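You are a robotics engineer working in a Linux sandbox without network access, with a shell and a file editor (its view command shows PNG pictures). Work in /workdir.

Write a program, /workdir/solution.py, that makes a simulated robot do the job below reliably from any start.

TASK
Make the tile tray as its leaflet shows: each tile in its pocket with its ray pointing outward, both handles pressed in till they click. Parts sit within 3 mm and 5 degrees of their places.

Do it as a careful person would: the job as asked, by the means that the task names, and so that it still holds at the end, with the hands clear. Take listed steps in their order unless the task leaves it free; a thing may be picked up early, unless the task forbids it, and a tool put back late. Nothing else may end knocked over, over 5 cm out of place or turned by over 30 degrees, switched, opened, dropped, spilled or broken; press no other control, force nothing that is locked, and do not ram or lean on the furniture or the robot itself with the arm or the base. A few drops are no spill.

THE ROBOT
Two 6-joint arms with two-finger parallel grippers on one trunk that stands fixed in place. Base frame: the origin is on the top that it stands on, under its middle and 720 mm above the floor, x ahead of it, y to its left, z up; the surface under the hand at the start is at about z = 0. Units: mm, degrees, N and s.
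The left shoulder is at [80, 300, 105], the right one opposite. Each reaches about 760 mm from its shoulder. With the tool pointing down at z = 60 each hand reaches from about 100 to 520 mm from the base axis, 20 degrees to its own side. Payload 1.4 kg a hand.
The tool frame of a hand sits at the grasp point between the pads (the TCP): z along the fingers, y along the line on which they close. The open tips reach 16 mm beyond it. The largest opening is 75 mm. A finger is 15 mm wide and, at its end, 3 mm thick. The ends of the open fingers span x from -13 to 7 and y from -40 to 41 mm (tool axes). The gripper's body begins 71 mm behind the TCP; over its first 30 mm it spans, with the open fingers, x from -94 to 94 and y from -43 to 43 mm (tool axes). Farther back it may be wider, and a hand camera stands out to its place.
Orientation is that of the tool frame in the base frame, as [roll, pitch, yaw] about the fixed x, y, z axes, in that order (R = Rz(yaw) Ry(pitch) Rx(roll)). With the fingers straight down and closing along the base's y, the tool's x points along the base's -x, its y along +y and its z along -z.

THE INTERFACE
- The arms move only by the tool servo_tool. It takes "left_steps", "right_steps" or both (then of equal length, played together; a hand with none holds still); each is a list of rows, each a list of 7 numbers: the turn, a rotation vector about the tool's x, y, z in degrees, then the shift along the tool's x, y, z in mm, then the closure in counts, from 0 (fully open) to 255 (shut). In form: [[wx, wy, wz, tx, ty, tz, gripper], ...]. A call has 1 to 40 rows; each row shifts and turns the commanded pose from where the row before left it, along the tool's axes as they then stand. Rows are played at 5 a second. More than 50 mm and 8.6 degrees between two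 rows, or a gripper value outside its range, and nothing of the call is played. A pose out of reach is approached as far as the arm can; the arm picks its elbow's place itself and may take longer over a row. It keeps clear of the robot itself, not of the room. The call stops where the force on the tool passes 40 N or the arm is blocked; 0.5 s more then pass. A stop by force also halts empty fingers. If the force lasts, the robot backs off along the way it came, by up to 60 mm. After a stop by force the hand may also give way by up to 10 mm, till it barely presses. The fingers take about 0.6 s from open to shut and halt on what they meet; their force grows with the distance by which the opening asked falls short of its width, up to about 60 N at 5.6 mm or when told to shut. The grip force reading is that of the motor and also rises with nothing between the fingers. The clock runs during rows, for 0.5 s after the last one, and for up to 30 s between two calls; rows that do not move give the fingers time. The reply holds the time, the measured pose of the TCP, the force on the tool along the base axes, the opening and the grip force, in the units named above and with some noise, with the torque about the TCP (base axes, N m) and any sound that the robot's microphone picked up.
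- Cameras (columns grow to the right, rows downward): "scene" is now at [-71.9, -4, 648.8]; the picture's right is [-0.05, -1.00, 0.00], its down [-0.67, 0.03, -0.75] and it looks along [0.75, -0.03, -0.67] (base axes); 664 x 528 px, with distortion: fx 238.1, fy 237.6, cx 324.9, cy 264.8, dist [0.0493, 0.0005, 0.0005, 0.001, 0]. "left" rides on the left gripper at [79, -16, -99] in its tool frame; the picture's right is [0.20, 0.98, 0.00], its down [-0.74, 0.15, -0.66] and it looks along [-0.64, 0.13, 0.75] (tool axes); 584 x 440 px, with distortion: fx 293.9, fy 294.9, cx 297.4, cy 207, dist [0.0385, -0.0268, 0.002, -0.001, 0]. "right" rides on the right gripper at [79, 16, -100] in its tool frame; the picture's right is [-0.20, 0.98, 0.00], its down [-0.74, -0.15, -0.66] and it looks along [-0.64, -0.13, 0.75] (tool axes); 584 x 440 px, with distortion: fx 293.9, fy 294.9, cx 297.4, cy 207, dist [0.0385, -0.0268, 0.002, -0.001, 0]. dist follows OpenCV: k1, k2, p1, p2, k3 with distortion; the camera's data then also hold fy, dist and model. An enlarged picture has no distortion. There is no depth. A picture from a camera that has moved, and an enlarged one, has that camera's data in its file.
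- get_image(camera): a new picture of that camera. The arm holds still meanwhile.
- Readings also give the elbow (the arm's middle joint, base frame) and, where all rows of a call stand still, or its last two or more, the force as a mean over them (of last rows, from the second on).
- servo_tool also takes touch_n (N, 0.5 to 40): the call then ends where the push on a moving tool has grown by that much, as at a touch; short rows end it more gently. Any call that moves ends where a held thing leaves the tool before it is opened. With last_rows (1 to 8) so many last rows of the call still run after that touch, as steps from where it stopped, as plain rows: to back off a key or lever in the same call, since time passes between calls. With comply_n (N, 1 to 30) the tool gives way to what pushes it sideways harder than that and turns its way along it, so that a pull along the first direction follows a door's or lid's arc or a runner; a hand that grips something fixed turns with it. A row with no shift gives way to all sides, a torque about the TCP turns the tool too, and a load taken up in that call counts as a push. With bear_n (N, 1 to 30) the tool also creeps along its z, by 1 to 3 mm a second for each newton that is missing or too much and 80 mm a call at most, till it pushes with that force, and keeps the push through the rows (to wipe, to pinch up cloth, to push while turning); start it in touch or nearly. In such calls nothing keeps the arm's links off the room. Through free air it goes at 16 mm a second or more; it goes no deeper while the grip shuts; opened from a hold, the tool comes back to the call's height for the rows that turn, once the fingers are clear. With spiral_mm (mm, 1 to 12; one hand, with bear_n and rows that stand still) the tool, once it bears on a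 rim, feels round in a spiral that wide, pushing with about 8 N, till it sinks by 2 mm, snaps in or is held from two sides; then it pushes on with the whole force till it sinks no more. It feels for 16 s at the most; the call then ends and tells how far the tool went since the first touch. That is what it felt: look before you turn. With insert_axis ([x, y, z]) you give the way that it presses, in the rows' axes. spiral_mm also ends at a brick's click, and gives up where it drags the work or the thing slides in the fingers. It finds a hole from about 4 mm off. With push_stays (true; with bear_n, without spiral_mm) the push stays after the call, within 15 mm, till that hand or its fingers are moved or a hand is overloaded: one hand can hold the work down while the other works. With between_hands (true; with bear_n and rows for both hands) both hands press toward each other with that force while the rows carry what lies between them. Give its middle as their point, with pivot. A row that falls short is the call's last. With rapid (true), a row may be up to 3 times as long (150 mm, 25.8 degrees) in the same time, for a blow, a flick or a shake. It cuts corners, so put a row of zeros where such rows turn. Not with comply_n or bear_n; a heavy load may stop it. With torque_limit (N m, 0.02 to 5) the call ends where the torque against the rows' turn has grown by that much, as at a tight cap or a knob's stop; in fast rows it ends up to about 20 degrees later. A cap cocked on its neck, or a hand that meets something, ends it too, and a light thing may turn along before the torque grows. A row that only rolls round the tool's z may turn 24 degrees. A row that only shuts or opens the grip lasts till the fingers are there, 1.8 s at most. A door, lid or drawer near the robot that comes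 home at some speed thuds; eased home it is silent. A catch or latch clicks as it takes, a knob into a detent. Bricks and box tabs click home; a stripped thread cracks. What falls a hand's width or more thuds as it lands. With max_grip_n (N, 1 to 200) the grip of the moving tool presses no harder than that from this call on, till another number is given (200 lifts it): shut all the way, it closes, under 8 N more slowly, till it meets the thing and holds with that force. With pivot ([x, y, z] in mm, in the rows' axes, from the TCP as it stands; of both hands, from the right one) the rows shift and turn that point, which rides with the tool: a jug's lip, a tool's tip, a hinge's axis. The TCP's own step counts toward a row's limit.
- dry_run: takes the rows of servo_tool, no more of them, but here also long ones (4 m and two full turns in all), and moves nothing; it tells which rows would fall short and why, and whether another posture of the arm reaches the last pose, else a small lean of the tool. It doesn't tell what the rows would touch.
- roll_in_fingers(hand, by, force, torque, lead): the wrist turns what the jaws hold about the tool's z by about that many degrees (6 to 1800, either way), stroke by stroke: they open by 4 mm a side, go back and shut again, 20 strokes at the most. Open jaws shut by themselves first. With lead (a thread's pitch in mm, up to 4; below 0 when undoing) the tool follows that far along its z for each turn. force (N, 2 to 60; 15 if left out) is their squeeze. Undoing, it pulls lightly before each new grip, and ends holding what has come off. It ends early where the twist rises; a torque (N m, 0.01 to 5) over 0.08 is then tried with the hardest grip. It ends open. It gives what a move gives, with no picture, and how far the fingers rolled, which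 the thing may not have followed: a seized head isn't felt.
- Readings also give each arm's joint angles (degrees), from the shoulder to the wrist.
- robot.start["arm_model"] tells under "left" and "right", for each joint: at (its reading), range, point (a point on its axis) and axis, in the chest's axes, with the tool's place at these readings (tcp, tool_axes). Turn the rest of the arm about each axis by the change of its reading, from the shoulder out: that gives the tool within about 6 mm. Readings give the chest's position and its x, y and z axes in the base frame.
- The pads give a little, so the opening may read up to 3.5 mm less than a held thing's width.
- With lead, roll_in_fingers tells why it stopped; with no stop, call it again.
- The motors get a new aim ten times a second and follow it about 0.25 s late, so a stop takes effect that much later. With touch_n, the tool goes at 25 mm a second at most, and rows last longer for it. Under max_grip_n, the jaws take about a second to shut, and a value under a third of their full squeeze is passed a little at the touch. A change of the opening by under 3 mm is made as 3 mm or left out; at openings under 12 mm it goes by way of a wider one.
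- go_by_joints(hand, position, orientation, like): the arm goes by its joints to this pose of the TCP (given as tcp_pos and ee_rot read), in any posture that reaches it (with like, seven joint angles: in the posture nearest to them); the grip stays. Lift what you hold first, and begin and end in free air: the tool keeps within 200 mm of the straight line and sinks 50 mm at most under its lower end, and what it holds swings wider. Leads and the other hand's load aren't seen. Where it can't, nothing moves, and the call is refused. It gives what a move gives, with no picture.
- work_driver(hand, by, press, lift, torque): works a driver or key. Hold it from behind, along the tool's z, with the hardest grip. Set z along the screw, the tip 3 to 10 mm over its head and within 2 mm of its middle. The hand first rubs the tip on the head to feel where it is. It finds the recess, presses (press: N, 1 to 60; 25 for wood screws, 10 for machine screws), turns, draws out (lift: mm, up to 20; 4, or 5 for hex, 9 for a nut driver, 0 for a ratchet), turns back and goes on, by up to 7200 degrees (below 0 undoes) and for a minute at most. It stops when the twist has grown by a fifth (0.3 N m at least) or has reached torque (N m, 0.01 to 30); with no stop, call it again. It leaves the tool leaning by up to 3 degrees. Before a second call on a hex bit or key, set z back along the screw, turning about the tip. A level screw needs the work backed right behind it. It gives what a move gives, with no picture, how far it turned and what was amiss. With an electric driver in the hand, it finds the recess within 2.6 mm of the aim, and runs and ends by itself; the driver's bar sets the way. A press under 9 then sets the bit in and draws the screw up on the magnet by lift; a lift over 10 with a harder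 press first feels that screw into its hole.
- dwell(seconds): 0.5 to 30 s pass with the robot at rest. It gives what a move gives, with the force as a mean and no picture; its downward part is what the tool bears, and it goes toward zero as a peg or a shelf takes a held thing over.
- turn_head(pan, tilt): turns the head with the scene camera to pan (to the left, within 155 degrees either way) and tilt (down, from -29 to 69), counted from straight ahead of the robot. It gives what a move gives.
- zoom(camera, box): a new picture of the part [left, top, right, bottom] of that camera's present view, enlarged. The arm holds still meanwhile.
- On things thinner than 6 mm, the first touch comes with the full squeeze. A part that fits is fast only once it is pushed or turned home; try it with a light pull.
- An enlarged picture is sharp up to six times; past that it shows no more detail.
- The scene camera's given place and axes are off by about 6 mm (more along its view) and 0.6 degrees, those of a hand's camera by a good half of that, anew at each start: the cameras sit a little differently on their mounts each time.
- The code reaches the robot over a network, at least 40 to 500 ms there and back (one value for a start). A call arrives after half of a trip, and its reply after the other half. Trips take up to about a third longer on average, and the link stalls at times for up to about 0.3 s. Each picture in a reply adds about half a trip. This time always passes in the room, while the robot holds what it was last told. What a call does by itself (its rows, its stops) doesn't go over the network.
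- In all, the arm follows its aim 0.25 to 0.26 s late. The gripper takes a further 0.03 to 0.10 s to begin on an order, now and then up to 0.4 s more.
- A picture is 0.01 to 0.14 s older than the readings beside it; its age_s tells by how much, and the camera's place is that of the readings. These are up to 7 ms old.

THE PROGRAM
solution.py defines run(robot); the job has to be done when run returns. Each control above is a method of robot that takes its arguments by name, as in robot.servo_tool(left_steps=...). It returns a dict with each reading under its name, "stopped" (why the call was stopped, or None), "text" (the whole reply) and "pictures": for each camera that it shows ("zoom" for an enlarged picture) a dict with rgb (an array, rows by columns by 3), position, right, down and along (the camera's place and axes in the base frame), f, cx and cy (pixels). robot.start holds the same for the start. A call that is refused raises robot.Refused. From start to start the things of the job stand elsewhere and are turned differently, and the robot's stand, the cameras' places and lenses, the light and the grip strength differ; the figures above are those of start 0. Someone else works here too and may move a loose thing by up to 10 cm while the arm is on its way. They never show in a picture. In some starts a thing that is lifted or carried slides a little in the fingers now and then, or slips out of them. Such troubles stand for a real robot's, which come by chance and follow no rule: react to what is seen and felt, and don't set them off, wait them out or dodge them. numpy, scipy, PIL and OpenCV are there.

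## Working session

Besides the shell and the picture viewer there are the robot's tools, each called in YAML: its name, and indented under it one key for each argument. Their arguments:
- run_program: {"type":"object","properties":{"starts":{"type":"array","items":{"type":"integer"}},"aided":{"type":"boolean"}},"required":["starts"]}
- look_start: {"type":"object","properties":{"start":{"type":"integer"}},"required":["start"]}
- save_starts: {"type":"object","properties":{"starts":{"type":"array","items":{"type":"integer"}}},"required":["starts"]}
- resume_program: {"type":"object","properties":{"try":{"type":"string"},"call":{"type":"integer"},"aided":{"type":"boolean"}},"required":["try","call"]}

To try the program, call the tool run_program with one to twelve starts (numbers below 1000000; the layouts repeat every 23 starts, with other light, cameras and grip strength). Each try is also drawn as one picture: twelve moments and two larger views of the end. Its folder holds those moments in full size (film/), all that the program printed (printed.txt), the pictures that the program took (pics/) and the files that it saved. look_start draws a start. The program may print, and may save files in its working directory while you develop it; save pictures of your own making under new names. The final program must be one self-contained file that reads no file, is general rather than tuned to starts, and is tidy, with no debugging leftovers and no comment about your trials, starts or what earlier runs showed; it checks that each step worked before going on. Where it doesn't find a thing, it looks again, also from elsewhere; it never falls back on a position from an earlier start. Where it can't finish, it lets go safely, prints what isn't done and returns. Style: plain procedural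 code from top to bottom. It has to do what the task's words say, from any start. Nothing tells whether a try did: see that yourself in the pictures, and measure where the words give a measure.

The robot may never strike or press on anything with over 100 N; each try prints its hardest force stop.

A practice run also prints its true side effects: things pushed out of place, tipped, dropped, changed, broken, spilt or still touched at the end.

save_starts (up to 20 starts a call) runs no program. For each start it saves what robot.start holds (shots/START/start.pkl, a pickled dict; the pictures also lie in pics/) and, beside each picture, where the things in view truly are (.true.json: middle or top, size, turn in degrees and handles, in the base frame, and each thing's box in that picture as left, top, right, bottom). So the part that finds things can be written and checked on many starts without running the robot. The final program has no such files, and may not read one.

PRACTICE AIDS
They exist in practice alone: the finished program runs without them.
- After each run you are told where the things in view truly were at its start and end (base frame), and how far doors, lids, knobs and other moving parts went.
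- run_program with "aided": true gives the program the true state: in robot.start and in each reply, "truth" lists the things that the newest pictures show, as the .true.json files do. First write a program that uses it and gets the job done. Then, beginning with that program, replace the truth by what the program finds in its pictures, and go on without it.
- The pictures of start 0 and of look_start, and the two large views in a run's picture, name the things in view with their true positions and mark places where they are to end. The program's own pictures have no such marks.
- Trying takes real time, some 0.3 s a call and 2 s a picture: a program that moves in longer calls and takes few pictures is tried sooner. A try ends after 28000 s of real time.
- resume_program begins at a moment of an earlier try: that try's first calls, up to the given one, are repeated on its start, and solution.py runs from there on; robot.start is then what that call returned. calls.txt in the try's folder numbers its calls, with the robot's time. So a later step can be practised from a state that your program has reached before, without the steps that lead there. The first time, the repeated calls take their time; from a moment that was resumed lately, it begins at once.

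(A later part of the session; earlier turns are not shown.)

```bash
cd /workdir; ls -la dev; ls runs | tail -20; wc -l dev/p*.py
```

```text
total 519548
drwxr-xr-x 2 agent agent      4096 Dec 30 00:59 .
drwxr-xr-x 9 agent agent      4096 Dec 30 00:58 ..
-rwxr-xr-x 1 agent agent       285 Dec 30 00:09 build.sh
-rw-r--r-- 1 agent agent       278 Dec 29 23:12 data.py
-rw-r--r-- 1 agent agent      3422 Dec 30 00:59 dbg.py
-rw-r--r-- 1 agent agent      3380 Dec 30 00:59 dbg2.py
-rw-r--r-- 1 agent agent      1441 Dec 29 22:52 e1.py
-rw-r--r-- 1 agent agent      1565 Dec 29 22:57 e2.py
-rw-r--r-- 1 agent agent      1604 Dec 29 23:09 e3.py
-rw-r--r-- 1 agent agent       405 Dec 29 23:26 e4.py
-rw-r--r-- 1 agent agent      1377 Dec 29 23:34 e5.py
-rw-r--r-- 1 agent agent      1429 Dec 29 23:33 e6.py
-rw-r--r-- 1 agent agent      1710 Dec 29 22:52 kin0.py
-rw-r--r-- 1 agent agent      1552 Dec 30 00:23 lg.py
-rw-r--r-- 1 agent agent       897 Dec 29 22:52 lib0.py
-rw-r--r-- 1 agent agent      3858 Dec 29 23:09 lib1.py
-rwxr-xr-x 1 agent agent       890 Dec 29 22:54 mont.py
-rw-r--r-- 1 agent agent      1047 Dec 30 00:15 p1_geo.py
-rw-r--r-- 1 agent agent      6891 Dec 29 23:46 p2_see.py
-rw-r--r-- 1 agent agent     16215 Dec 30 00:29 p3_parts.py
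-rw-r--r-- 1 agent agent      9496 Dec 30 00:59 p4_arm.py
-rw-r--r-- 1 agent agent      3623 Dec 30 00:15 p5_survey.py
-rw-r--r-- 1 agent agent      9651 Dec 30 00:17 p6_move.py
-rw-r--r-- 1 agent agent      5044 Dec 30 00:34 p7_find.py
-rw-r--r-- 1 agent agent      6768 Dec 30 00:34 p8_grasp.py
-rw-r--r-- 1 agent agent     12468 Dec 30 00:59 p9_work.py
-rw-r--r-- 1 agent agent      1056 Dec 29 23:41 t_cal.py
-rw-r--r-- 1 agent agent      2819 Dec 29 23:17 t_fing.py
-rw-r--r-- 1 agent agent      1392 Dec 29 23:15 t_geo.py
-rw-r--r-- 1 agent agent      1102 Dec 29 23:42 t_h0.py
-rw-r--r-- 1 agent agent       822 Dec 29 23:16 t_hid.py
-rw-r--r-- 1 agent agent      1401 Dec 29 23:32 t_ho.py
-rw-r--r-- 1 agent agent       826 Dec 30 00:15 t_plan.py
-rw-r--r-- 1 agent agent      1238 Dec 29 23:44 t_sur.py
-rw-r--r-- 1 agent agent      1797 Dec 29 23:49 t_t2.py
-rw-r--r-- 1 agent agent      1038 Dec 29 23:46 t_tile.py
-rw-r--r-- 1 agent agent      1746 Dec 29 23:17 t_tile0.py
-rw-r--r-- 1 agent agent      2442 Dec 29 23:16 t_tray.py
-rw-r--r-- 1 agent agent       807 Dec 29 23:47 t_y.py
-rw-r--r-- 1 agent agent       795 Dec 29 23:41 tc.py
-rw-r--r-- 1 agent agent 132713975 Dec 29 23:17 tops.pkl
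-rw-r--r-- 1 agent agent 280743664 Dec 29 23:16 trayfits.pkl
-rw-r--r-- 1 agent agent 118314403 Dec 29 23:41 views.pkl
-rw-r--r-- 1 agent agent      1675 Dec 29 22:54 vis0.py
-rw-r--r-- 1 agent agent      1190 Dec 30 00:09 x1.py
-rw-r--r-- 1 agent agent      1603 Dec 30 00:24 x2.py
-rw-r--r-- 1 agent agent       190 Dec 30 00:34 x3.py
-rw-r--r-- 1 agent agent       542 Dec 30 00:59 x4.py
008_start1
008_start2
009_start3
009_start5
010_start3
011_start3
011_start5
012_start0
012_start4
013_start0
013_start3
014_start26
014_start3
014_start50
015_start1
015_start3
016_start0
016_start1
016_start3
016_start4
   46 dev/p1_geo.py
  131 dev/p2_see.py
  319 dev/p3_parts.py
  208 dev/p4_arm.py
   76 dev/p5_survey.py
  201 dev/p6_move.py
  118 dev/p7_find.py
  137 dev/p8_grasp.py
  288 dev/p9_work.py
 1524 total
```

```bash
cd /workdir/dev; cat p1_geo.py p2_see.py
```

```text
import cv2
import numpy as np
from numpy.linalg import inv, norm
from scipy.optimize import least_squares
from scipy.spatial.transform import Rotation


def shift(x=0.0, y=0.0, z=0.0):
    T = np.eye(4)
    T[:3, 3] = x, y, z
    return T


def turn(x=0.0, y=0.0, z=0.0):
    """The rotation with this rotation vector, in degrees."""
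    T = np.eye(4)
    T[:3, :3] = cv2.Rodrigues(np.radians([x, y, z], dtype=float))[0]
    return T


def rotvec(T):
    return Rotation.from_matrix(T[:3, :3]).as_rotvec(degrees=True)


def nudge(T, d):
    """T shifted by d[:3] and turned about its own origin by d[3:], along the base axes."""
    N = turn(*d[3:]) @ T
    N[:3, 3] = T[:3, 3] + d[:3]
    return N


def gap_to(A, B):
    """The nudge that takes A to B."""
    return np.r_[B[:3, 3] - A[:3, 3], rotvec(B @ inv(A))]


def apply(T, points):
    return np.asarray(points, float) @ T[:3, :3].T + T[:3, 3]


def yaw_of(T):
    return np.degrees(np.arctan2(T[1, 0], T[0, 0]))


def tilt_of(T):
    return np.degrees(np.arccos(np.clip(T[2, 2], -1, 1)))


def make_view(pic):
    pose = shift(*pic['position'])
    u, _, v = np.linalg.svd(np.array([pic['right'], pic['down'], pic['along']]).T)
    pose[:3, :3] = u @ v
    return dict(rgb=np.asarray(pic['rgb'], np.float32), pose=pose, dist=pic.get('dist', [0] * 5),
                hidden=np.zeros(pic['rgb'].shape[:2], np.uint8),
                f=np.array([pic['f'], pic.get('fy', pic['f'])]), c=np.array([pic['cx'], pic['cy']]))


def project(view, points):
    P = apply(inv(view['pose']), points)
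    depth = np.maximum(P[..., 2], 1.0)
    x, y = np.clip(P[..., 0] / depth, -2, 2), np.clip(P[..., 1] / depth, -2, 2)
    k1, k2, p1, p2 = view['dist'][:4]
    r = np.minimum(x * x + y * y, 2.0)
    s = 1 + k1 * r + k2 * r * r
    uv = np.stack([x * s + 2 * p1 * x * y + p2 * (r + 2 * x * x), y * s + p1 * (r + 2 * y * y) + 2 * p2 * x * y], -1)
    return uv * view['f'] + view['c']


def sample(image, uv):
    uv = np.ascontiguousarray(uv, np.float32)
    return cv2.remap(image, uv, None, cv2.INTER_LINEAR, borderMode=cv2.BORDER_REPLICATE)


def shown(view, uv):
    """Which of a grid of pixels lie in the picture and clear of the hand's own fingers."""
    height, width = view['hidden'].shape
    inside = (uv > 3).all(-1) & (uv[..., 0] < width - 4) & (uv[..., 1] < height - 4)
    return inside & (sample(view['hidden'], uv) == 0)


def strip(start, end, count, channel=0):
    """Outline samples along a prism between two cross-sections. Seen from the camera, the outside is to the right of the way from start to end."""
    start, end = (np.resize(np.array(s, float), (16, 3)) for s in (start, end))
    return [(start + (end - start) * s, end - start, channel) for s in (np.arange(count) + 0.5) / count]


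def outline(strips):
    return tuple(np.array(part) for part in zip(*strips))


def blocked(view, points, boxes):
    """Which points lie behind one of the boxes (pose, half size)."""
    hidden = np.zeros(len(points), bool)
    for pose, half in boxes:
        eye = apply(inv(pose), view['pose'][:3, 3])
        ray = apply(inv(pose), points) - eye + 1e-9
        a, b = (-np.array(half) - eye) / ray, (np.array(half) - eye) / ray
        near, far = np.minimum(a, b).max(1), np.maximum(a, b).min(1)
        hidden |= (near < far) & (near < 1) & (far > 0)
    return hidden


def silhouette(view, model, pose, boxes):
    """The visible outline points of a model: in its own frame, in the picture, their outward normals and channels."""
    sections, ways, channel = model
    uv = project(view, apply(pose, sections))
    along = project(view, apply(pose, sections.mean(1) + 0.01 * ways.mean(1))) - project(view, apply(pose, sections.mean(1)))
    pick = np.arange(len(uv)), (uv[..., 1] * along[:, :1] - uv[..., 0] * along[:, 1:]).argmax(1)
    points, uv = sections[pick], uv[pick]
    along = project(view, apply(pose, points + 0.01 * ways[pick])) - uv
    normal = along[:, ::-1] * [-1, 1] / (norm(along, axis=1, keepdims=True) + 1e-9)
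    seen = shown(view, uv[None])[0] & ~blocked(view, apply(pose, points), boxes)
    return points[seen], uv[seen], normal[seen], channel[seen]


def find_edges(images, uv, normal, channel, reach):
    """For each outline point: how far along its normal the nearest strong edge lies (pixels), and its strength."""
    steps = np.arange(-int(reach) - 2, int(reach) + 3)
    slope = np.zeros((len(uv), len(steps) - 2))
    for k in np.unique(channel):
        mine = channel == k
        profile = sample(images[k], uv[mine, None] + steps[:, None] * normal[mine, None])
        drop = profile[:, :-2] - profile[:, 2:]
        slope[mine] = norm(drop, axis=2) if drop.ndim == 3 else drop
    peak = (slope[:, 1:-1] >= slope[:, :-2]) & (slope[:, 1:-1] > slope[:, 2:])
    best = (peak * np.maximum(slope[:, 1:-1], 0) / (1 + (steps[2:-2] / reach) ** 2)).argmax(1)
    a, b, c = (slope[np.arange(len(uv)), best + i] for i in range(3))
    found = peak[np.arange(len(uv)), best] & (b > 0)
    return steps[best + 2] + found * 0.5 * (c - a) / np.maximum(2 * b - a - c, 1e-6), b * found


def fit(views, model, pose, reaches, spread=(10, 10, 10, 5, 5, 5), boxes=lambda pose: (), slack=(0.01, 0.01)):
    """Move a model's outline onto the edges of the views, given as (view, feature images).

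    Each round looks for edges within one of the reaches (mm). The spread says how far off the pose may be, the slack
    by how much all edges of a channel may seem to lie outside the model. Returns the pose and the share of points on an edge."""
    guess, prior = pose, np.diag(1 / np.r_[spread, slack] ** 2)
    for reach in reaches:
        rows, misses, weights, widths = [], [], [], []
        for view, images in views:
            points, uv, normal, channel = silhouette(view, model, pose, boxes(pose))
            if len(points) < 4:
                continue
            scale = view['f'][0] / norm(apply(pose, points) - view['pose'][:3, 3], axis=1)
            width = max(reach * scale.mean(), 1.5)
            miss, strength = find_edges(images, uv, normal, channel, width)
            moved = project(view, np.array([apply(nudge(pose, d), points) for d in np.eye(6) * 0.01]))
            rows.append(np.c_[((moved - uv) * normal).sum(2).T * 100, np.eye(2)[channel] * scale[:, None]])
            misses.append(miss)
            weights.append(np.clip(strength, 0, 1) ** 2)
            widths.append(np.full(len(miss), width))
        if not rows:
            return guess, 0.0
        J, miss, weight, width = (np.concatenate(v) for v in (rows, misses, weights, widths))
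        step = np.zeros(8)
        for tight in (1.0, 0.5, 0.3, 0.3):
            w = weight / (1 + ((miss - J @ step) / (tight * width)) ** 2) ** 2 / (0.5 * width) ** 2
            step = np.linalg.solve(J.T @ (J * w[:, None]) + prior, J.T @ (w * miss) + prior @ np.r_[gap_to(pose, guess), 0, 0])
        pose = nudge(pose, step[:6])
    return pose, np.mean((np.abs(miss - J @ step) < 0.6 * width) & (weight > 0.2))


def slide(view, images, model, pose, reach, boxes=()):
    """The pose shifted across the view, by up to reach mm, to where its outline meets the most edges."""
    points, uv, normal, channel = silhouette(view, model, pose, boxes)
    if len(points) < 4:
        return pose
    depth = apply(inv(view['pose']), apply(pose, points))[:, 2].mean()
    pixel = view['f'][0] / depth
    grid = np.stack(np.meshgrid(*[np.arange(-reach, reach + 1, 1.5)] * 2), -1).reshape(-1, 2)
    score = np.zeros(len(grid))
    for k in np.unique(channel):
        soft = cv2.GaussianBlur(images[k], (0, 0), max(0.8 * pixel, 0.7))
        at, way = uv[channel == k] + grid[:, None] * pixel, normal[channel == k] * max(1.2 * pixel, 1)
        drop = sample(soft, at - way) - sample(soft, at + way)
        score += np.clip(norm(drop, axis=2) if drop.ndim == 3 else drop, -1.5, 1.5).sum(1)
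    return shift(*(view['pose'][:3, :2] @ grid[score.argmax()])) @ pose
```

```bash
cd /workdir/dev; cat p3_parts.py p4_arm.py
```

```text
POCKETS = {'yellow': (0, 0), 'blue': (1, 0), 'orange': (-1, 0), 'green': (0, 1), 'pink': (0, -1),
           'teal': (1, 1), 'purple': (1, -1), 'white': (-1, 1), 'red': (-1, -1)}
BODY_COLOURS = {'yellow': (0.95, 0.44, 0.05), 'blue': (0.18, 0.39, 0.70), 'orange': (0.96, 0.48, 0.09),
                'green': (0.24, 0.56, 0.25), 'pink': (1.00, 0.58, 0.65), 'teal': (0.07, 0.52, 0.48),
                'purple': (0.47, 0.25, 0.57), 'white': (1.00, 0.96, 0.86), 'red': (0.82, 0.18, 0.14)}
PITCH = 53.0
TRAY_TOP = 24.0
TILE_PROUD = 5.4
BAR, BAR_ROUND, POST_X = (48, 6, 6), 2.6, 36
POST = ((-7, 3.8), (-26.5, 5.45), (-28.5, 2.9), (-33, 2.9))
RINGS = (3.5, 7.8, 11.0, 15.7, 19.2)
RAYS = {1: [(-23, 24), (-14.0, 24), (-20.5, 12.7), (20.2, 0), (-20.5, -12.7), (-14.0, -24), (-23, -24)],
        2: [(-24, -10.0), (16.4, 16.4), (-10.0, -24), (-24, -24)]}


def kind_of(name):
    """0 for the middle tile, 1 for an edge tile, 2 for a corner tile."""
    return int(np.abs(POCKETS[name]).sum())


def ray_turn(name):
    """From a tile's own frame (its top face, lying as in the finished tray) to the frame of its pattern."""
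    x, y = POCKETS[name]
    return turn(z=np.degrees(np.arctan2(y, x)) - 45 * (kind_of(name) == 2))


def circle(x, y, z, radius, count, channel, outward=True):
    strips = []
    for angle in np.arange(count) * 360 / count:
        Q = shift(x, y, z) @ turn(z=angle)
        ends = apply(Q, [(radius, -0.1, 0)]), apply(Q, [(radius, 0.1, 0)])
        strips += strip(*(ends if outward else ends[::-1]), 1, channel)
    return strips


def rail(quarter, section, start, end, count):
    """Outline along y of a cross-section given in x and z, turned by so many quarter turns."""
    return strip(*(apply(turn(z=90 * quarter), [(x, y, z) for x, z in section]) for y in (start, end)), count)


def tray_outline():
    strips = []
    for k in range(4):
        far, wide = (114, 91) if k % 2 else (91, 114)
        strips += rail(k, [(far, 0), (far, -14)], 34 - wide, wide - 34, 24)
        for mid in (-PITCH, 0, PITCH):
            strips += rail(k, [(77.9, 0), (77.9, -4.6)], mid + 22, mid - 22, 7)
            strips += rail(k, [(28.2, -4.6), (28.2, -2), (26.5, -0.3)], mid - 22, mid + 22, 7)
            strips += rail(k, [(24.8, -4.6), (24.8, -2), (26.5, -0.3)], mid + 22, mid - 22, 7)
        strips += circle(36 * (-1) ** k, 98 * (-1) ** (k // 2), 0, 3.4, 12, 0)
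    return outline(strips)


def tile_outline(kind):
    edge = [(23.3 + 0.7 * np.cos(a), z + 0.7 * np.sin(a) * s) for z, s in ((-0.7, 1), (-9.3, -1)) for a in (0, 0.5, 1, 1.57)]
    strips = [s for k in range(4) for s in rail(k, edge, -21, 21, 18) + rail(k, [(23.6, -0.3)], -21, 21, 12)]
    if kind == 0:
        for i, radius in enumerate(RINGS[1:]):
            strips += circle(0, 0, 0, radius, 14, 1, i % 2 == 0)
    else:
        for a, b in zip(RAYS[kind], RAYS[kind][1:]):
            a, b = np.r_[a, 0], np.r_[b, 0]
            if max(abs(a + b)) < 46.5:
                strips += strip([b + 0.1 * (a - b)], [a + 0.1 * (b - a)], int(norm(b - a) / 2.2), 1)
    return outline(strips)


def tile_pattern(kind):
    """A tile's face at 1 mm a pixel, x along the columns: +1 where it is yellow, -1 where it must not be."""
    x, y = np.meshgrid(np.arange(-32.0, 33), np.arange(-32.0, 33))
    edge = np.maximum(abs(x), abs(y))
    if kind == 0:
        yellow = np.searchsorted(RINGS, np.hypot(x, y)) % 2
    else:
        yellow = cv2.fillPoly(np.zeros(x.shape, np.uint8), [np.int32((np.array(RAYS[kind]) + 32) * 16)], 1, shift=4)
    return np.where(edge <= 23, 2.0 * yellow - 1, -0.5 * (edge > 25) * (edge < 29)).astype(np.float32)


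def finger_outline(gap):
    strips = []
    for side in (1, -1):
        for a, b, count in (((7, 5.8, -2), (7, 2.85, 14.5), 14), ((6.9, 2.1, 15.7), (6.9, 0.5, 15.7), 3),
                            ((5.5, 0, 16), (-2.6, 0, 16), 8), ((-5.4, 0, 14.5), (-16.5, 0, 2), 14)):
            strips += strip(*[[(x, side * (gap / 2 + y), z)] for x, y, z in (a, b)[::side]], count)
    return outline(strips)


def handle_outline():
    """The handle's frame lies in the middle of its bar, x along the bar and the pins towards -z."""
    angles = np.radians([90 * k + a for k in range(4) for a in (0, 30, 60, 90)])
    corners = np.repeat([(1, 1), (-1, 1), (-1, -1), (1, -1)], 4, 0)
    across, lengthwise = (corners * (np.array(half) - BAR_ROUND) + BAR_ROUND * np.c_[np.cos(angles), np.sin(angles)]
                          for half in (BAR[1:], BAR[:2]))
    prisms = [([np.insert(across, 0, x, 1) for x in (-43, 43)], 22, 0)]
    prisms += [([np.insert(lengthwise, axis, d, 1) for d in (-3, 3)], 4, 0) for axis in (1, 2)]
    angles = np.arange(16) * np.pi / 8
    for x in (-POST_X, POST_X):
        rings = [np.c_[x + r * np.cos(angles), r * np.sin(angles), np.full(16, z)] for z, r in POST]
        prisms += [(rings[:2], 9, 1), (rings[2:], 3, 1)]
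    return outline([s for (a, b), count, channel in prisms for s in strip(a, b, count, channel) + strip(b, a, count, channel)])


TRAY = tray_outline()
HANDLE = handle_outline()
TILES = [tile_outline(kind) for kind in range(3)]
PATTERNS = [tile_pattern(kind) for kind in range(3)]


def ramp(value, start, end):
    return np.clip((value - start) / (end - start), 0, 1)


def features(view, name):
    """Pictures derived from a view: in some a clear edge is a step of about one, others say from 0 to 1 what is there."""
    if name not in view:
        rgb = cv2.GaussianBlur(view['rgb'], (0, 0), 0.8)
        r, g, b = rgb.transpose(2, 0, 1)
        top = rgb.max(2) + 4
        level = cv2.GaussianBlur(top, (0, 0), 6) + 6
        brass = (g - b) / (r + g + 8) * 20
        view[name] = {
            'dark': lambda: -(r + g) / level * 3.5,
            'black': lambda: -top / level * 10,
            'colour': lambda: rgb / level[..., None] * 9,
            'tint': lambda: np.dstack([(rgb - rgb.mean(2, keepdims=True)) * 16, rgb.mean(2) * 4]) / level[..., None],
            'yellow': lambda: np.maximum(np.minimum(r, g) - b, 0) / level * 8,
            'brass': lambda: brass,
            'is yellow': lambda: ramp((np.minimum(r, g) - b) / top, 0.45, 0.6),
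            'is brass': lambda: ramp(brass, 4.0, 4.9) * ramp(g / (r + 1), 0.4, 0.46),
            'is wood': lambda: ramp(brass, 1.2, 1.9) * ramp(brass, 5.4, 4.6) * ramp(g / (r + 1), 0.95, 0.87),
            'is dark': lambda: ramp(top / np.median(top), 0.85, 0.7),
            'is white': lambda: ramp(top / np.median(top), 1.05, 1.25) * ramp(rgb.min(2) / top, 0.65, 0.75),
        }[name]()
    return view[name]


def plan_view(view, image, low, high, z, step):
    """An image as seen from above on the level z; x runs along the columns. Also tells what the view shows of it."""
    x, y = np.meshgrid(np.arange(low[0], high[0], step), np.arange(low[1], high[1], step))
    uv = project(view, np.dstack([x, y, np.full(x.shape, z)]))
    return sample(image, uv), shown(view, uv)


def tile_guesses(view, kind, near, radius):
    """A flat pose and two leaning ones, with their scores, at which a tile's pattern matches the yellow near a point."""
    step, size = 1.5, 57
    low = np.array(near[:2]) - radius - step * (size // 2)
    yellow, seen = plan_view(view, features(view, 'is yellow'), low, 2 * np.array(near[:2]) - low + 1, near[2], step)
    yellow = cv2.GaussianBlur(np.where(seen, yellow, 0.25).astype(np.float32), (0, 0), 0.8)
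    sight = near - view['pose'][:3, 3]
    flatten = np.c_[np.eye(2), -sight[:2] / sight[2]]
    leans = [np.eye(4)] + [turn(15 * np.cos(a), 15 * np.sin(a)) for a in np.arange(6) * np.pi / 3]
    guesses = []
    for lean in leans:
        turned = []
        for yaw in range(0, 360 if kind else 90, 10):
            R = lean @ turn(z=yaw)
            A = flatten @ R[:3, :2] / step
            T = cv2.warpAffine(PATTERNS[kind], np.c_[A, size // 2 - A @ [32, 32]], (size, size))
            T = np.where(T > 0, T / T[T > 0].sum(), -T / T[T < 0].sum())
            _, score, _, at = cv2.minMaxLoc(cv2.matchTemplate(yellow, T, cv2.TM_CCORR))
            turned.append((score, shift(*(low + step * (np.array(at) + size // 2)), near[2]) @ R))
        guesses.append(max(turned, key=lambda g: g[0]))
    return guesses[:1] + sorted(guesses[1:], key=lambda g: -g[0])[:2]


def fit_tile(views, kind, pose, spread, boxes=(), reaches=(4, 3, 2, 1.5, 1, 0.7, 0.5)):
    """Fit a tile's pattern pose. Returns the name that its colour gives it, its pose and the quality of the match
    (2 at best), or None if the last of the views does not show such a tile there."""
    pairs, view = [(view, [features(view, 'tint'), features(view, 'yellow')]) for view in views], views[-1]
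    pose, share = fit(pairs, TILES[kind], pose, reaches, spread, lambda _: boxes, (0.03, 0.3))
    y, x = np.nonzero(abs(cv2.blur(PATTERNS[kind], (3, 3))) > 0.95)
    points = apply(pose, np.c_[x - 32, y - 32, 0 * x])
    uv = project(view, points)[None]
    seen = shown(view, uv)[0] & ~blocked(view, points, boxes)
    rgb, ray = sample(view['rgb'], uv)[0][seen], PATTERNS[kind][y, x][seen] > 0
    if min(ray.sum(), (~ray).sum()) < 80 or share < 0.5:
        return None
    yellowness = (rgb[:, :2].min(1) - rgb[:, 2]) / (rgb.max(1) + 4)
    match = np.corrcoef(yellowness, ray)[0, 1]
    body = np.median(rgb[~ray], 0) / (np.median(rgb[ray, 0]) + 1)
    off, name = min((norm(body / np.clip(norm(body) / norm(colour), 0.7, 1.5) - colour), name)
                    for name, colour in BODY_COLOURS.items() if kind_of(name) == kind)
    if match > 0.55 and off < 0.26 and np.median(yellowness[ray]) > 0.45:
        return name, pose @ inv(ray_turn(name)), share + match


def find_tile(view, kind, near, radius, spread=(10, 10, 10, 10, 10, 10), boxes=()):
    """The best tile of a kind near a point, as fit_tile gives it."""
    guesses = [pose for score, pose in tile_guesses(view, kind, np.array(near, float), radius) if score > (0.35 if kind else 0.1)]
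    found = [tile for tile in (fit_tile([view], kind, pose, spread, boxes) for pose in guesses) if tile]
    return max(found, key=lambda tile: tile[2], default=None)


def back_project(view, uv, z):
    """The point on the level z that a pixel shows."""
    ray = view['pose'][:3, :3] @ np.r_[(uv - view['c']) / view['f'], 1]
    return view['pose'][:3, 3] + ray * (z - view['pose'][2, 3]) / min(ray[2], -1e-3)


def corners(box):
    pose, half = box
    return apply(pose, np.array(np.meshgrid(*[(-1, 1)] * 3)).reshape(3, -1).T * half)


def cover(view, bodies):
    """A mask of the convex bodies, each given by its points."""
    mask = np.zeros(view['rgb'].shape[:2], np.uint8)
    for points in bodies:
        cv2.fillConvexPoly(mask, cv2.convexHull(np.int32(np.round(project(view, points)))), 1)
    return mask


def spots(view, mask, smallest, largest):
    """Where the patches of a mask lie whose area, in square mm, is in this range; the largest comes first."""
    _, _, stats, middles = cv2.connectedComponentsWithStats(mask.astype(np.uint8))
    found = []
    for area, uv in zip(stats[1:, cv2.CC_STAT_AREA], middles[1:]):
        point = back_project(view, uv, 18)
        area = area * (norm(point - view['pose'][:3, 3]) / view['f'][0]) ** 2
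        if smallest < area < largest:
            found.append((area, point))
    return [point for _, point in sorted(found, key=lambda f: -f[0])]


def fit_handle(views, pose, reaches, spread, boxes=()):
    """Fit a handle's pose. Returns it with the quality of the match, which is about 2 at best."""
    pose, share = fit([(view, [features(view, 'colour'), features(view, 'brass')]) for view in views], HANDLE, pose,
                      reaches, spread, lambda at: [(at, (46, 4.5, 4.5)), *boxes], (0.3, 0.3))
    return pose, share + handle_face(views, pose, boxes)


def handle_face(views, pose, boxes=()):
    """How well the views show brass at the posts and wood at the bar of a handle at this pose, from 0 to 1."""
    posts = apply(pose, [(x, 0, z) for x in (-POST_X, POST_X) for z in np.arange(-8, -27, -2)])
    bar = apply(pose, [(x, 0, 0) for x in np.arange(-45, 46, 5)])
    brass, wood = [], []
    for view in views:
        for points, hiding, feature, found in ((posts, [(pose, BAR)], 'is brass', brass), (bar, [], 'is wood', wood)):
            uv = project(view, points)
            seen = shown(view, uv[None])[0] & ~blocked(view, points, [*hiding, *boxes])
            found += list(sample(features(view, feature), uv[None])[0][seen])
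    return (np.mean(brass) if len(brass) > 2 else 0.7) * np.mean(wood) if len(wood) > 3 else 0.0


def handle_guesses(view, near, radius, boxes):
    """Poses of handles that put their posts on two brass patches near a point, those that match best first."""
    brass = (features(view, 'is brass') > 0.5) & (cover(view, map(corners, boxes)) + view['hidden'] == 0)
    posts = [point for point in spots(view, brass, 25, 420) if norm(point[:2] - near[:2]) < radius + 50]
    guesses = []
    for i, a in enumerate(posts):
        for b in posts[:i]:
            if 56 < norm(b - a) < 90:
                middle = shift(*(a + b) / 2) @ turn(z=np.degrees(np.arctan2(*(b - a)[1::-1])))
                poses = [middle @ turn(x=roll) @ shift(z=19) for roll in (0, 180, 65, 90, 115, -65, -90, -115)]
                scored = sorted(((handle_face([view], pose), pose) for pose in poses), key=lambda g: -g[0])
                guesses += [guess for guess in scored[:6] if guess[0] > 0.3]
    return [pose for _, pose in sorted(guesses, key=lambda g: -g[0])]


def find_handles(views, guesses, boxes):
    """The distinct handles that fit the views from these guesses, as (quality, pose), the best first."""
    found = []
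    for guess in guesses:
        pose, _ = fit_handle(views, guess, (5, 4, 3), (8, 8, 8, 12, 12, 12), boxes)
        pose, quality = fit_handle(views, pose, (2, 1.5, 1, 0.7), (6, 6, 6, 8, 8, 8), boxes)
        if quality > 1.15:
            found.append((quality, pose))
    return distinct(found)


def posts_middle(pose):
    return apply(pose, (0, 0, -19))


def distinct(handles):
    kept = []
    for quality, pose in sorted(handles, key=lambda h: -h[0]):
        if all(norm(posts_middle(pose) - posts_middle(other)) > 25 for _, other in kept):
            kept.append((quality, pose))
    return kept


def find_shape(views, feature, z, rectangles, yaws, avoid=None):
    """The pose on the level z at which rectangles (x, y, half x, half y, weight) best match a feature, and the score."""
    step, low, high, size = 4, (-100, -850), (950, 900), 131
    total = count = 0
    for view in views:
        image, seen = plan_view(view, features(view, feature), low, high, z, step)
        total, count = total + (image - 0.5) * seen, count + seen
    plan = (total / np.maximum(count, 1)).astype(np.float32)
    if avoid is not None:
        cv2.fillConvexPoly(plan, cv2.convexHull(np.int32((corners(avoid)[:, :2] - low) / step)), -0.5)
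    grid = np.dstack([*np.meshgrid(*[(np.arange(size) - size // 2) * step] * 2), np.zeros((size, size))])
    found = []
    for yaw in yaws:
        x, y, _ = apply(turn(z=-yaw), grid).transpose(2, 0, 1)
        pattern = np.zeros((size, size), np.float32)
        for cx, cy, dx, dy, weight in rectangles:
            pattern[(abs(x - cx) < dx) & (abs(y - cy) < dy)] = weight
        _, score, _, at = cv2.minMaxLoc(cv2.matchTemplate(plan, pattern / abs(pattern).sum() * 2, cv2.TM_CCORR))
        found.append((shift(*(low + step * (np.array(at) + size // 2)), z) @ turn(z=yaw), score))
    return max(found, key=lambda f: f[1])


def fit_tray(view, pose, boxes=(), lost=False):
    """The tray's pose and the share of its outline that matches; when it is lost, after a wide search."""
    pair = view, [features(view, 'dark')]
    if not lost:
        return fit([pair], TRAY, pose, (3, 2, 1.5, 1, 0.7), (3, 3, 3, 0.6, 0.6, 0.6), lambda _: boxes)
    best = pose, 0.0
    for dz, yaw in [(dz, yaw) for yaw in (0, -3, 3) for dz in (0, -10, 10)]:
        guess = slide(*pair, TRAY, nudge(pose, np.array([0, 0, dz, 0, 0, yaw])), 24, boxes)
        best = max(best, fit([pair], TRAY, guess, (8, 6, 4, 3, 2, 1.5, 1, 1), boxes=lambda _: boxes), key=lambda f: f[1])
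        if best[1] > 0.75:
            break
    return best


SIDES = {'left': 1, 'right': -1}
LOW, HIGH = np.array([-145, -88, 25, -88, -88, -118]), np.array([145, 118, 175, 88, 88, 118])
FRICTION = np.array([0.2, 0.38, 0.33, 0.22, 0.26, 0.23])
WIDEST = 74.9
FINGER = np.array([(16, -4.1, 2.6), (2, -17, 5.1), (-10, -29, 8.5), (-40, -66, 24), (-66, -94, 34)])
BODY = ((shift(-44, 0, -86), (51, 50, 16)), (shift(82, 0, -106), (20, 34, 20)), (shift(-44, 0, -190), (48, 48, 50)))

link = {}
arms = {}


def shoulder(hand):
    return np.array([60, 300 * SIDES[hand], 105.1])


def forward(hand, q):
    """The tool's pose at these joint angles: swing, shoulder, elbow, wrist pitch, wrist lean and roll."""
    return (shift(*shoulder(hand)) @ turn(z=q[0]) @ shift(20) @ turn(y=q[1]) @ shift(z=264) @ turn(y=q[2] - 90)
            @ shift(245, 0, 60) @ turn(y=q[3] - 90) @ shift(z=-74) @ turn(x=q[4]) @ turn(z=q[5])
            @ shift(-44, 0, -166.3) @ turn(y=180))


def inverse(hand, T):
    """The joint angles for a tool pose. Beyond reach they are those of the stretched arm."""
    wrist = apply(T, (-44, 0, -166.3)) - shoulder(hand)
    swing = np.degrees(np.arctan2(wrist[1], wrist[0]))
    R = turn(z=-swing) @ T @ turn(y=180)
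    pitch, lean, roll = np.arctan2(R[0, 2], R[2, 2]), -np.arcsin(np.clip(R[1, 2], -1, 1)), np.arctan2(R[1, 0], R[1, 1])
    out, up = np.hypot(*wrist[:2]) - 20 + 74 * np.sin(pitch), wrist[2] + 74 * np.cos(pitch)
    upper, fore = 264, np.hypot(245, 60)
    span = np.clip(np.hypot(out, up), 20, upper + fore - 0.01)
    raised = np.arctan2(out, up) - np.arccos((upper ** 2 + span ** 2 - fore ** 2) / (2 * upper * span))
    elbow = np.pi - np.arccos((upper ** 2 + fore ** 2 - span ** 2) / (2 * upper * fore)) + np.arctan2(60, 245)
    return np.r_[swing, np.degrees([raised, elbow, pitch - raised - elbow + np.pi, lean, roll])]


def pose_at(hand, q):
    """The tool's true pose at these joint readings, as far as the arm's errors are known."""
    error = arms[hand]['error']
    return shift(*error[6:9]) @ forward(hand, q + error[:6])


def joints_for(hand, T):
    error = arms[hand]['error']
    return inverse(hand, shift(*-error[6:9]) @ T) - error[:6]


def margin(hand, T):
    """By how many degrees a tool pose is within the arm's range; nearness to its own foot counts as well."""
    q = joints_for(hand, T)
    tool_out, camera_out = norm(apply(T, [(0, 0, 0), (79, 0, -99)])[:, :2] - shoulder(hand)[:2], axis=1)
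    return min((q - LOW).min(), (HIGH - q).min(), tool_out - 132, camera_out - 86)


def read_pose(hand):
    T = shift(*link['reply'][hand + '_tcp_pos'])
    T[:3, :3] = Rotation.from_euler('xyz', link['reply'][hand + '_ee_rot'], degrees=True).as_matrix()
    return T


def joints(hand):
    return inverse(hand, read_pose(hand))


def tool(hand):
    return pose_at(hand, joints(hand))


def finger_gap(hand):
    return link['reply'][hand + '_finger_gap']


def take_stock(hand):
    """Go on from the measured pose, as the robot does at the start and after a stop."""
    arms[hand].update(aim=read_pose(hand), goal=joints(hand), lead=np.zeros(6), bias=np.zeros(6))


def connect(robot):
    link.update(robot=robot, reply=robot.start, heard='')
    for hand in SIDES:
        arms[hand] = dict(error=np.zeros(12), mount=np.eye(4), opening=WIDEST, holds=None,
                          camera=inv(read_pose(hand)) @ make_view(robot.start['pictures'][hand])['pose'])
        take_stock(hand)


def send(hand, steps, **options):
    """Play steps, each a move in the tool's frame. Returns whether they all were played."""
    closure = float(np.clip(255 * (1 - arms[hand]['opening'] / WIDEST), 0, 255))
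    rows = [[*map(float, rotvec(step)), *map(float, step[:3, 3]), closure] for step in steps]
    for first in range(0, len(rows), 40):
        link['reply'] = link['robot'].servo_tool(**{hand + '_steps': rows[first:first + 40]}, **options)
        link['heard'] += ''.join(line for line in link['reply']['text'].splitlines() if line.startswith('heard'))
        fell_short = 'out of reach' in link['reply']['text']
        if fell_short or link['reply']['stopped']:
            take_stock(hand)
            if fell_short:
                restate(hand)
            return False
    return True


def restate(hand):
    """Command the measured pose outright, so that the next steps start from a known one."""
    reply = link['reply']
    try:
        link['reply'] = link['robot'].go_by_joints(hand=hand, position=reply[hand + '_tcp_pos'], orientation=reply[hand + '_ee_rot'],
                                                   like=reply[hand + '_joint angles'])
    except link['robot'].Refused:
        pass


def play(hand, path, learn=0.6, **options):
    """Run the arm along joint angles. Each joint is led by its friction and by the lag learnt from the moves before."""
    arm, steps = arms[hand], []
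    for q in [*path, path[-1]]:
        arm['lead'] = np.where(abs(q - arm['goal']) > 0.02, FRICTION * np.sign(q - arm['goal']), arm['lead'])
        aim = forward(hand, q + arm['lead'] + arm['bias'])
        steps.append(inv(arm['aim']) @ aim)
        arm.update(aim=aim, goal=q)
    done = send(hand, steps, **options)
    arm['bias'] = np.clip(arm['bias'] + learn * (arm['goal'] - joints(hand)), -1.2, 1.2)
    return done


def set_grip(hand, opening, rows=1):
    arms[hand]['opening'] = opening
    send(hand, [np.eye(4)] * rows)


def leg(hand, start, end, pace):
    """Joint angles from one set to another, easing in and out, with the tool going about pace mm a row at most."""
    probes = [forward(hand, start + (end - start) * s) for s in (0, 0.25, 0.5, 0.75, 1)]
    gaps = np.array([gap_to(a, b) for a, b in zip(probes, probes[1:])])
    length = 4 * max(norm(gaps[:, :3], axis=1).max() / pace, norm(gaps[:, 3:], axis=1).max() / 6.5)
    speeds = np.ones(int(np.ceil(length)) + 1)
    speeds[[0, -1]] = 0.5
    return [start + (end - start) * s for s in np.cumsum(speeds) / speeds.sum()]


def straight(hand, start, end, pace):
    """Joint angles that take the tool along a straight line from one pose to another."""
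    gap = gap_to(start, end)
    count = int(np.ceil(max(norm(gap[:3]) / pace, norm(gap[3:]) / 5, 1)))
    return [joints_for(hand, nudge(start, gap * s)) for s in np.arange(1, count + 1) / count]


def glide(hand, *poses, pace=10, **options):
    """Move the tool in straight lines through poses."""
    poses = [pose_at(hand, arms[hand]['goal']), *poses]
    return play(hand, [q for a, b in zip(poses, poses[1:]) for q in straight(hand, a, b, pace)], **options)


def settle(hand, T, tolerance, back=(0, 0, 14)):
    """Bring the tool to a pose within a tolerance (mm). As the joints stick on small steps, each try backs off by the
    given vector and comes in again the same way. Returns whether it got there."""
    q, behind = joints_for(hand, T), shift(*back) @ T
    run_up = joints_for(hand, behind) - q
    run_up = np.maximum(abs(run_up), 1.2) * np.where(abs(run_up) < 0.15, (1, -1, 1, 1, -1, 1), np.sign(run_up))
    for learn in (0.8, 0.6, 0.5, 0.4, 0.4, 0.4, 0.4, 0.4):
        path = straight(hand, pose_at(hand, arms[hand]['goal']), behind, 12)
        if not play(hand, path + [q + run_up * share for share in (1, 0.65, 0.3, 0)], learn):
            return False
        off = gap_to(T, tool(hand))
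        if norm(off[:2]) < tolerance and abs(off[2]) < 1.5 and norm(off[3:]) < max(tolerance, 0.8):
            return True
    return norm(off[:3]) < 3


def finger_rings(opening):
    """Cross-sections of both fingers in the tool's frame, from the tips back."""
    return np.array([[[(x, side * (opening / 2 + y), z) for x, y in ((7, 0), (7, thick), (back, min(thick, 6)), (back, 0))]
                      for z, back, thick in FINGER] for side in (1, -1)])


def hand_points(opening):
    rings = finger_rings(opening)
    rings = np.concatenate([rings, (rings[:, :, :2] + rings[:, :, :1:-1]) / 2], 2)
    between = [rings[:, :-1] + (rings[:, 1:] - rings[:, :-1]) * s for s in (0, 0.33, 0.67)]
    return np.vstack([np.reshape(between, (-1, 3)), rings[:, -1].reshape(-1, 3), *map(corners, BODY)])


def look(hand, at=None, radius=0):
    """A view from a hand's camera; with a point given, enlarged to show that radius around it."""
    arm = arms[hand]
    if at is None:
        view = make_view(link['robot'].get_image(camera=hand)['pictures'][hand])
    else:
        lens = dict(make_view(link['robot'].start['pictures'][hand]), pose=tool(hand) @ arm['mount'] @ arm['camera'])
        size = np.array(lens['rgb'].shape[1::-1])
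        half = np.clip(lens['f'][0] * radius / apply(inv(lens['pose']), at)[2], 40, size[1] / 2 - 1) * size / size[1]
        middle = np.clip(project(lens, at), half, size - half)
        box = [int(v) for v in (*(middle - half), *(middle + half))]
        view = make_view(link['robot'].zoom(camera=hand, box=box)['pictures']['zoom'])
    view.update(hand=hand, joints=joints(hand), gap=finger_gap(hand), camera=inv(read_pose(hand)) @ view['pose'])
    return place_view(view)


def place_view(view):
    """Set a hand's view where the calibrated arm puts it, and mask the hand's own fingers."""
    hand = view['hand']
    view['pose'] = arms[hand]['mount'] @ view['camera']
    rings = finger_rings(view['gap'])
    mask = cover(view, [rings[side, i:i + 2].reshape(-1, 3) for side in (0, 1) for i in range(4)] + [corners(BODY[0])])
    view['hidden'] = cv2.dilate(mask, np.ones((int(view['f'][0] / 45),) * 2))
    view['pose'] = pose_at(hand, view['joints']) @ view['pose']
    return view
```

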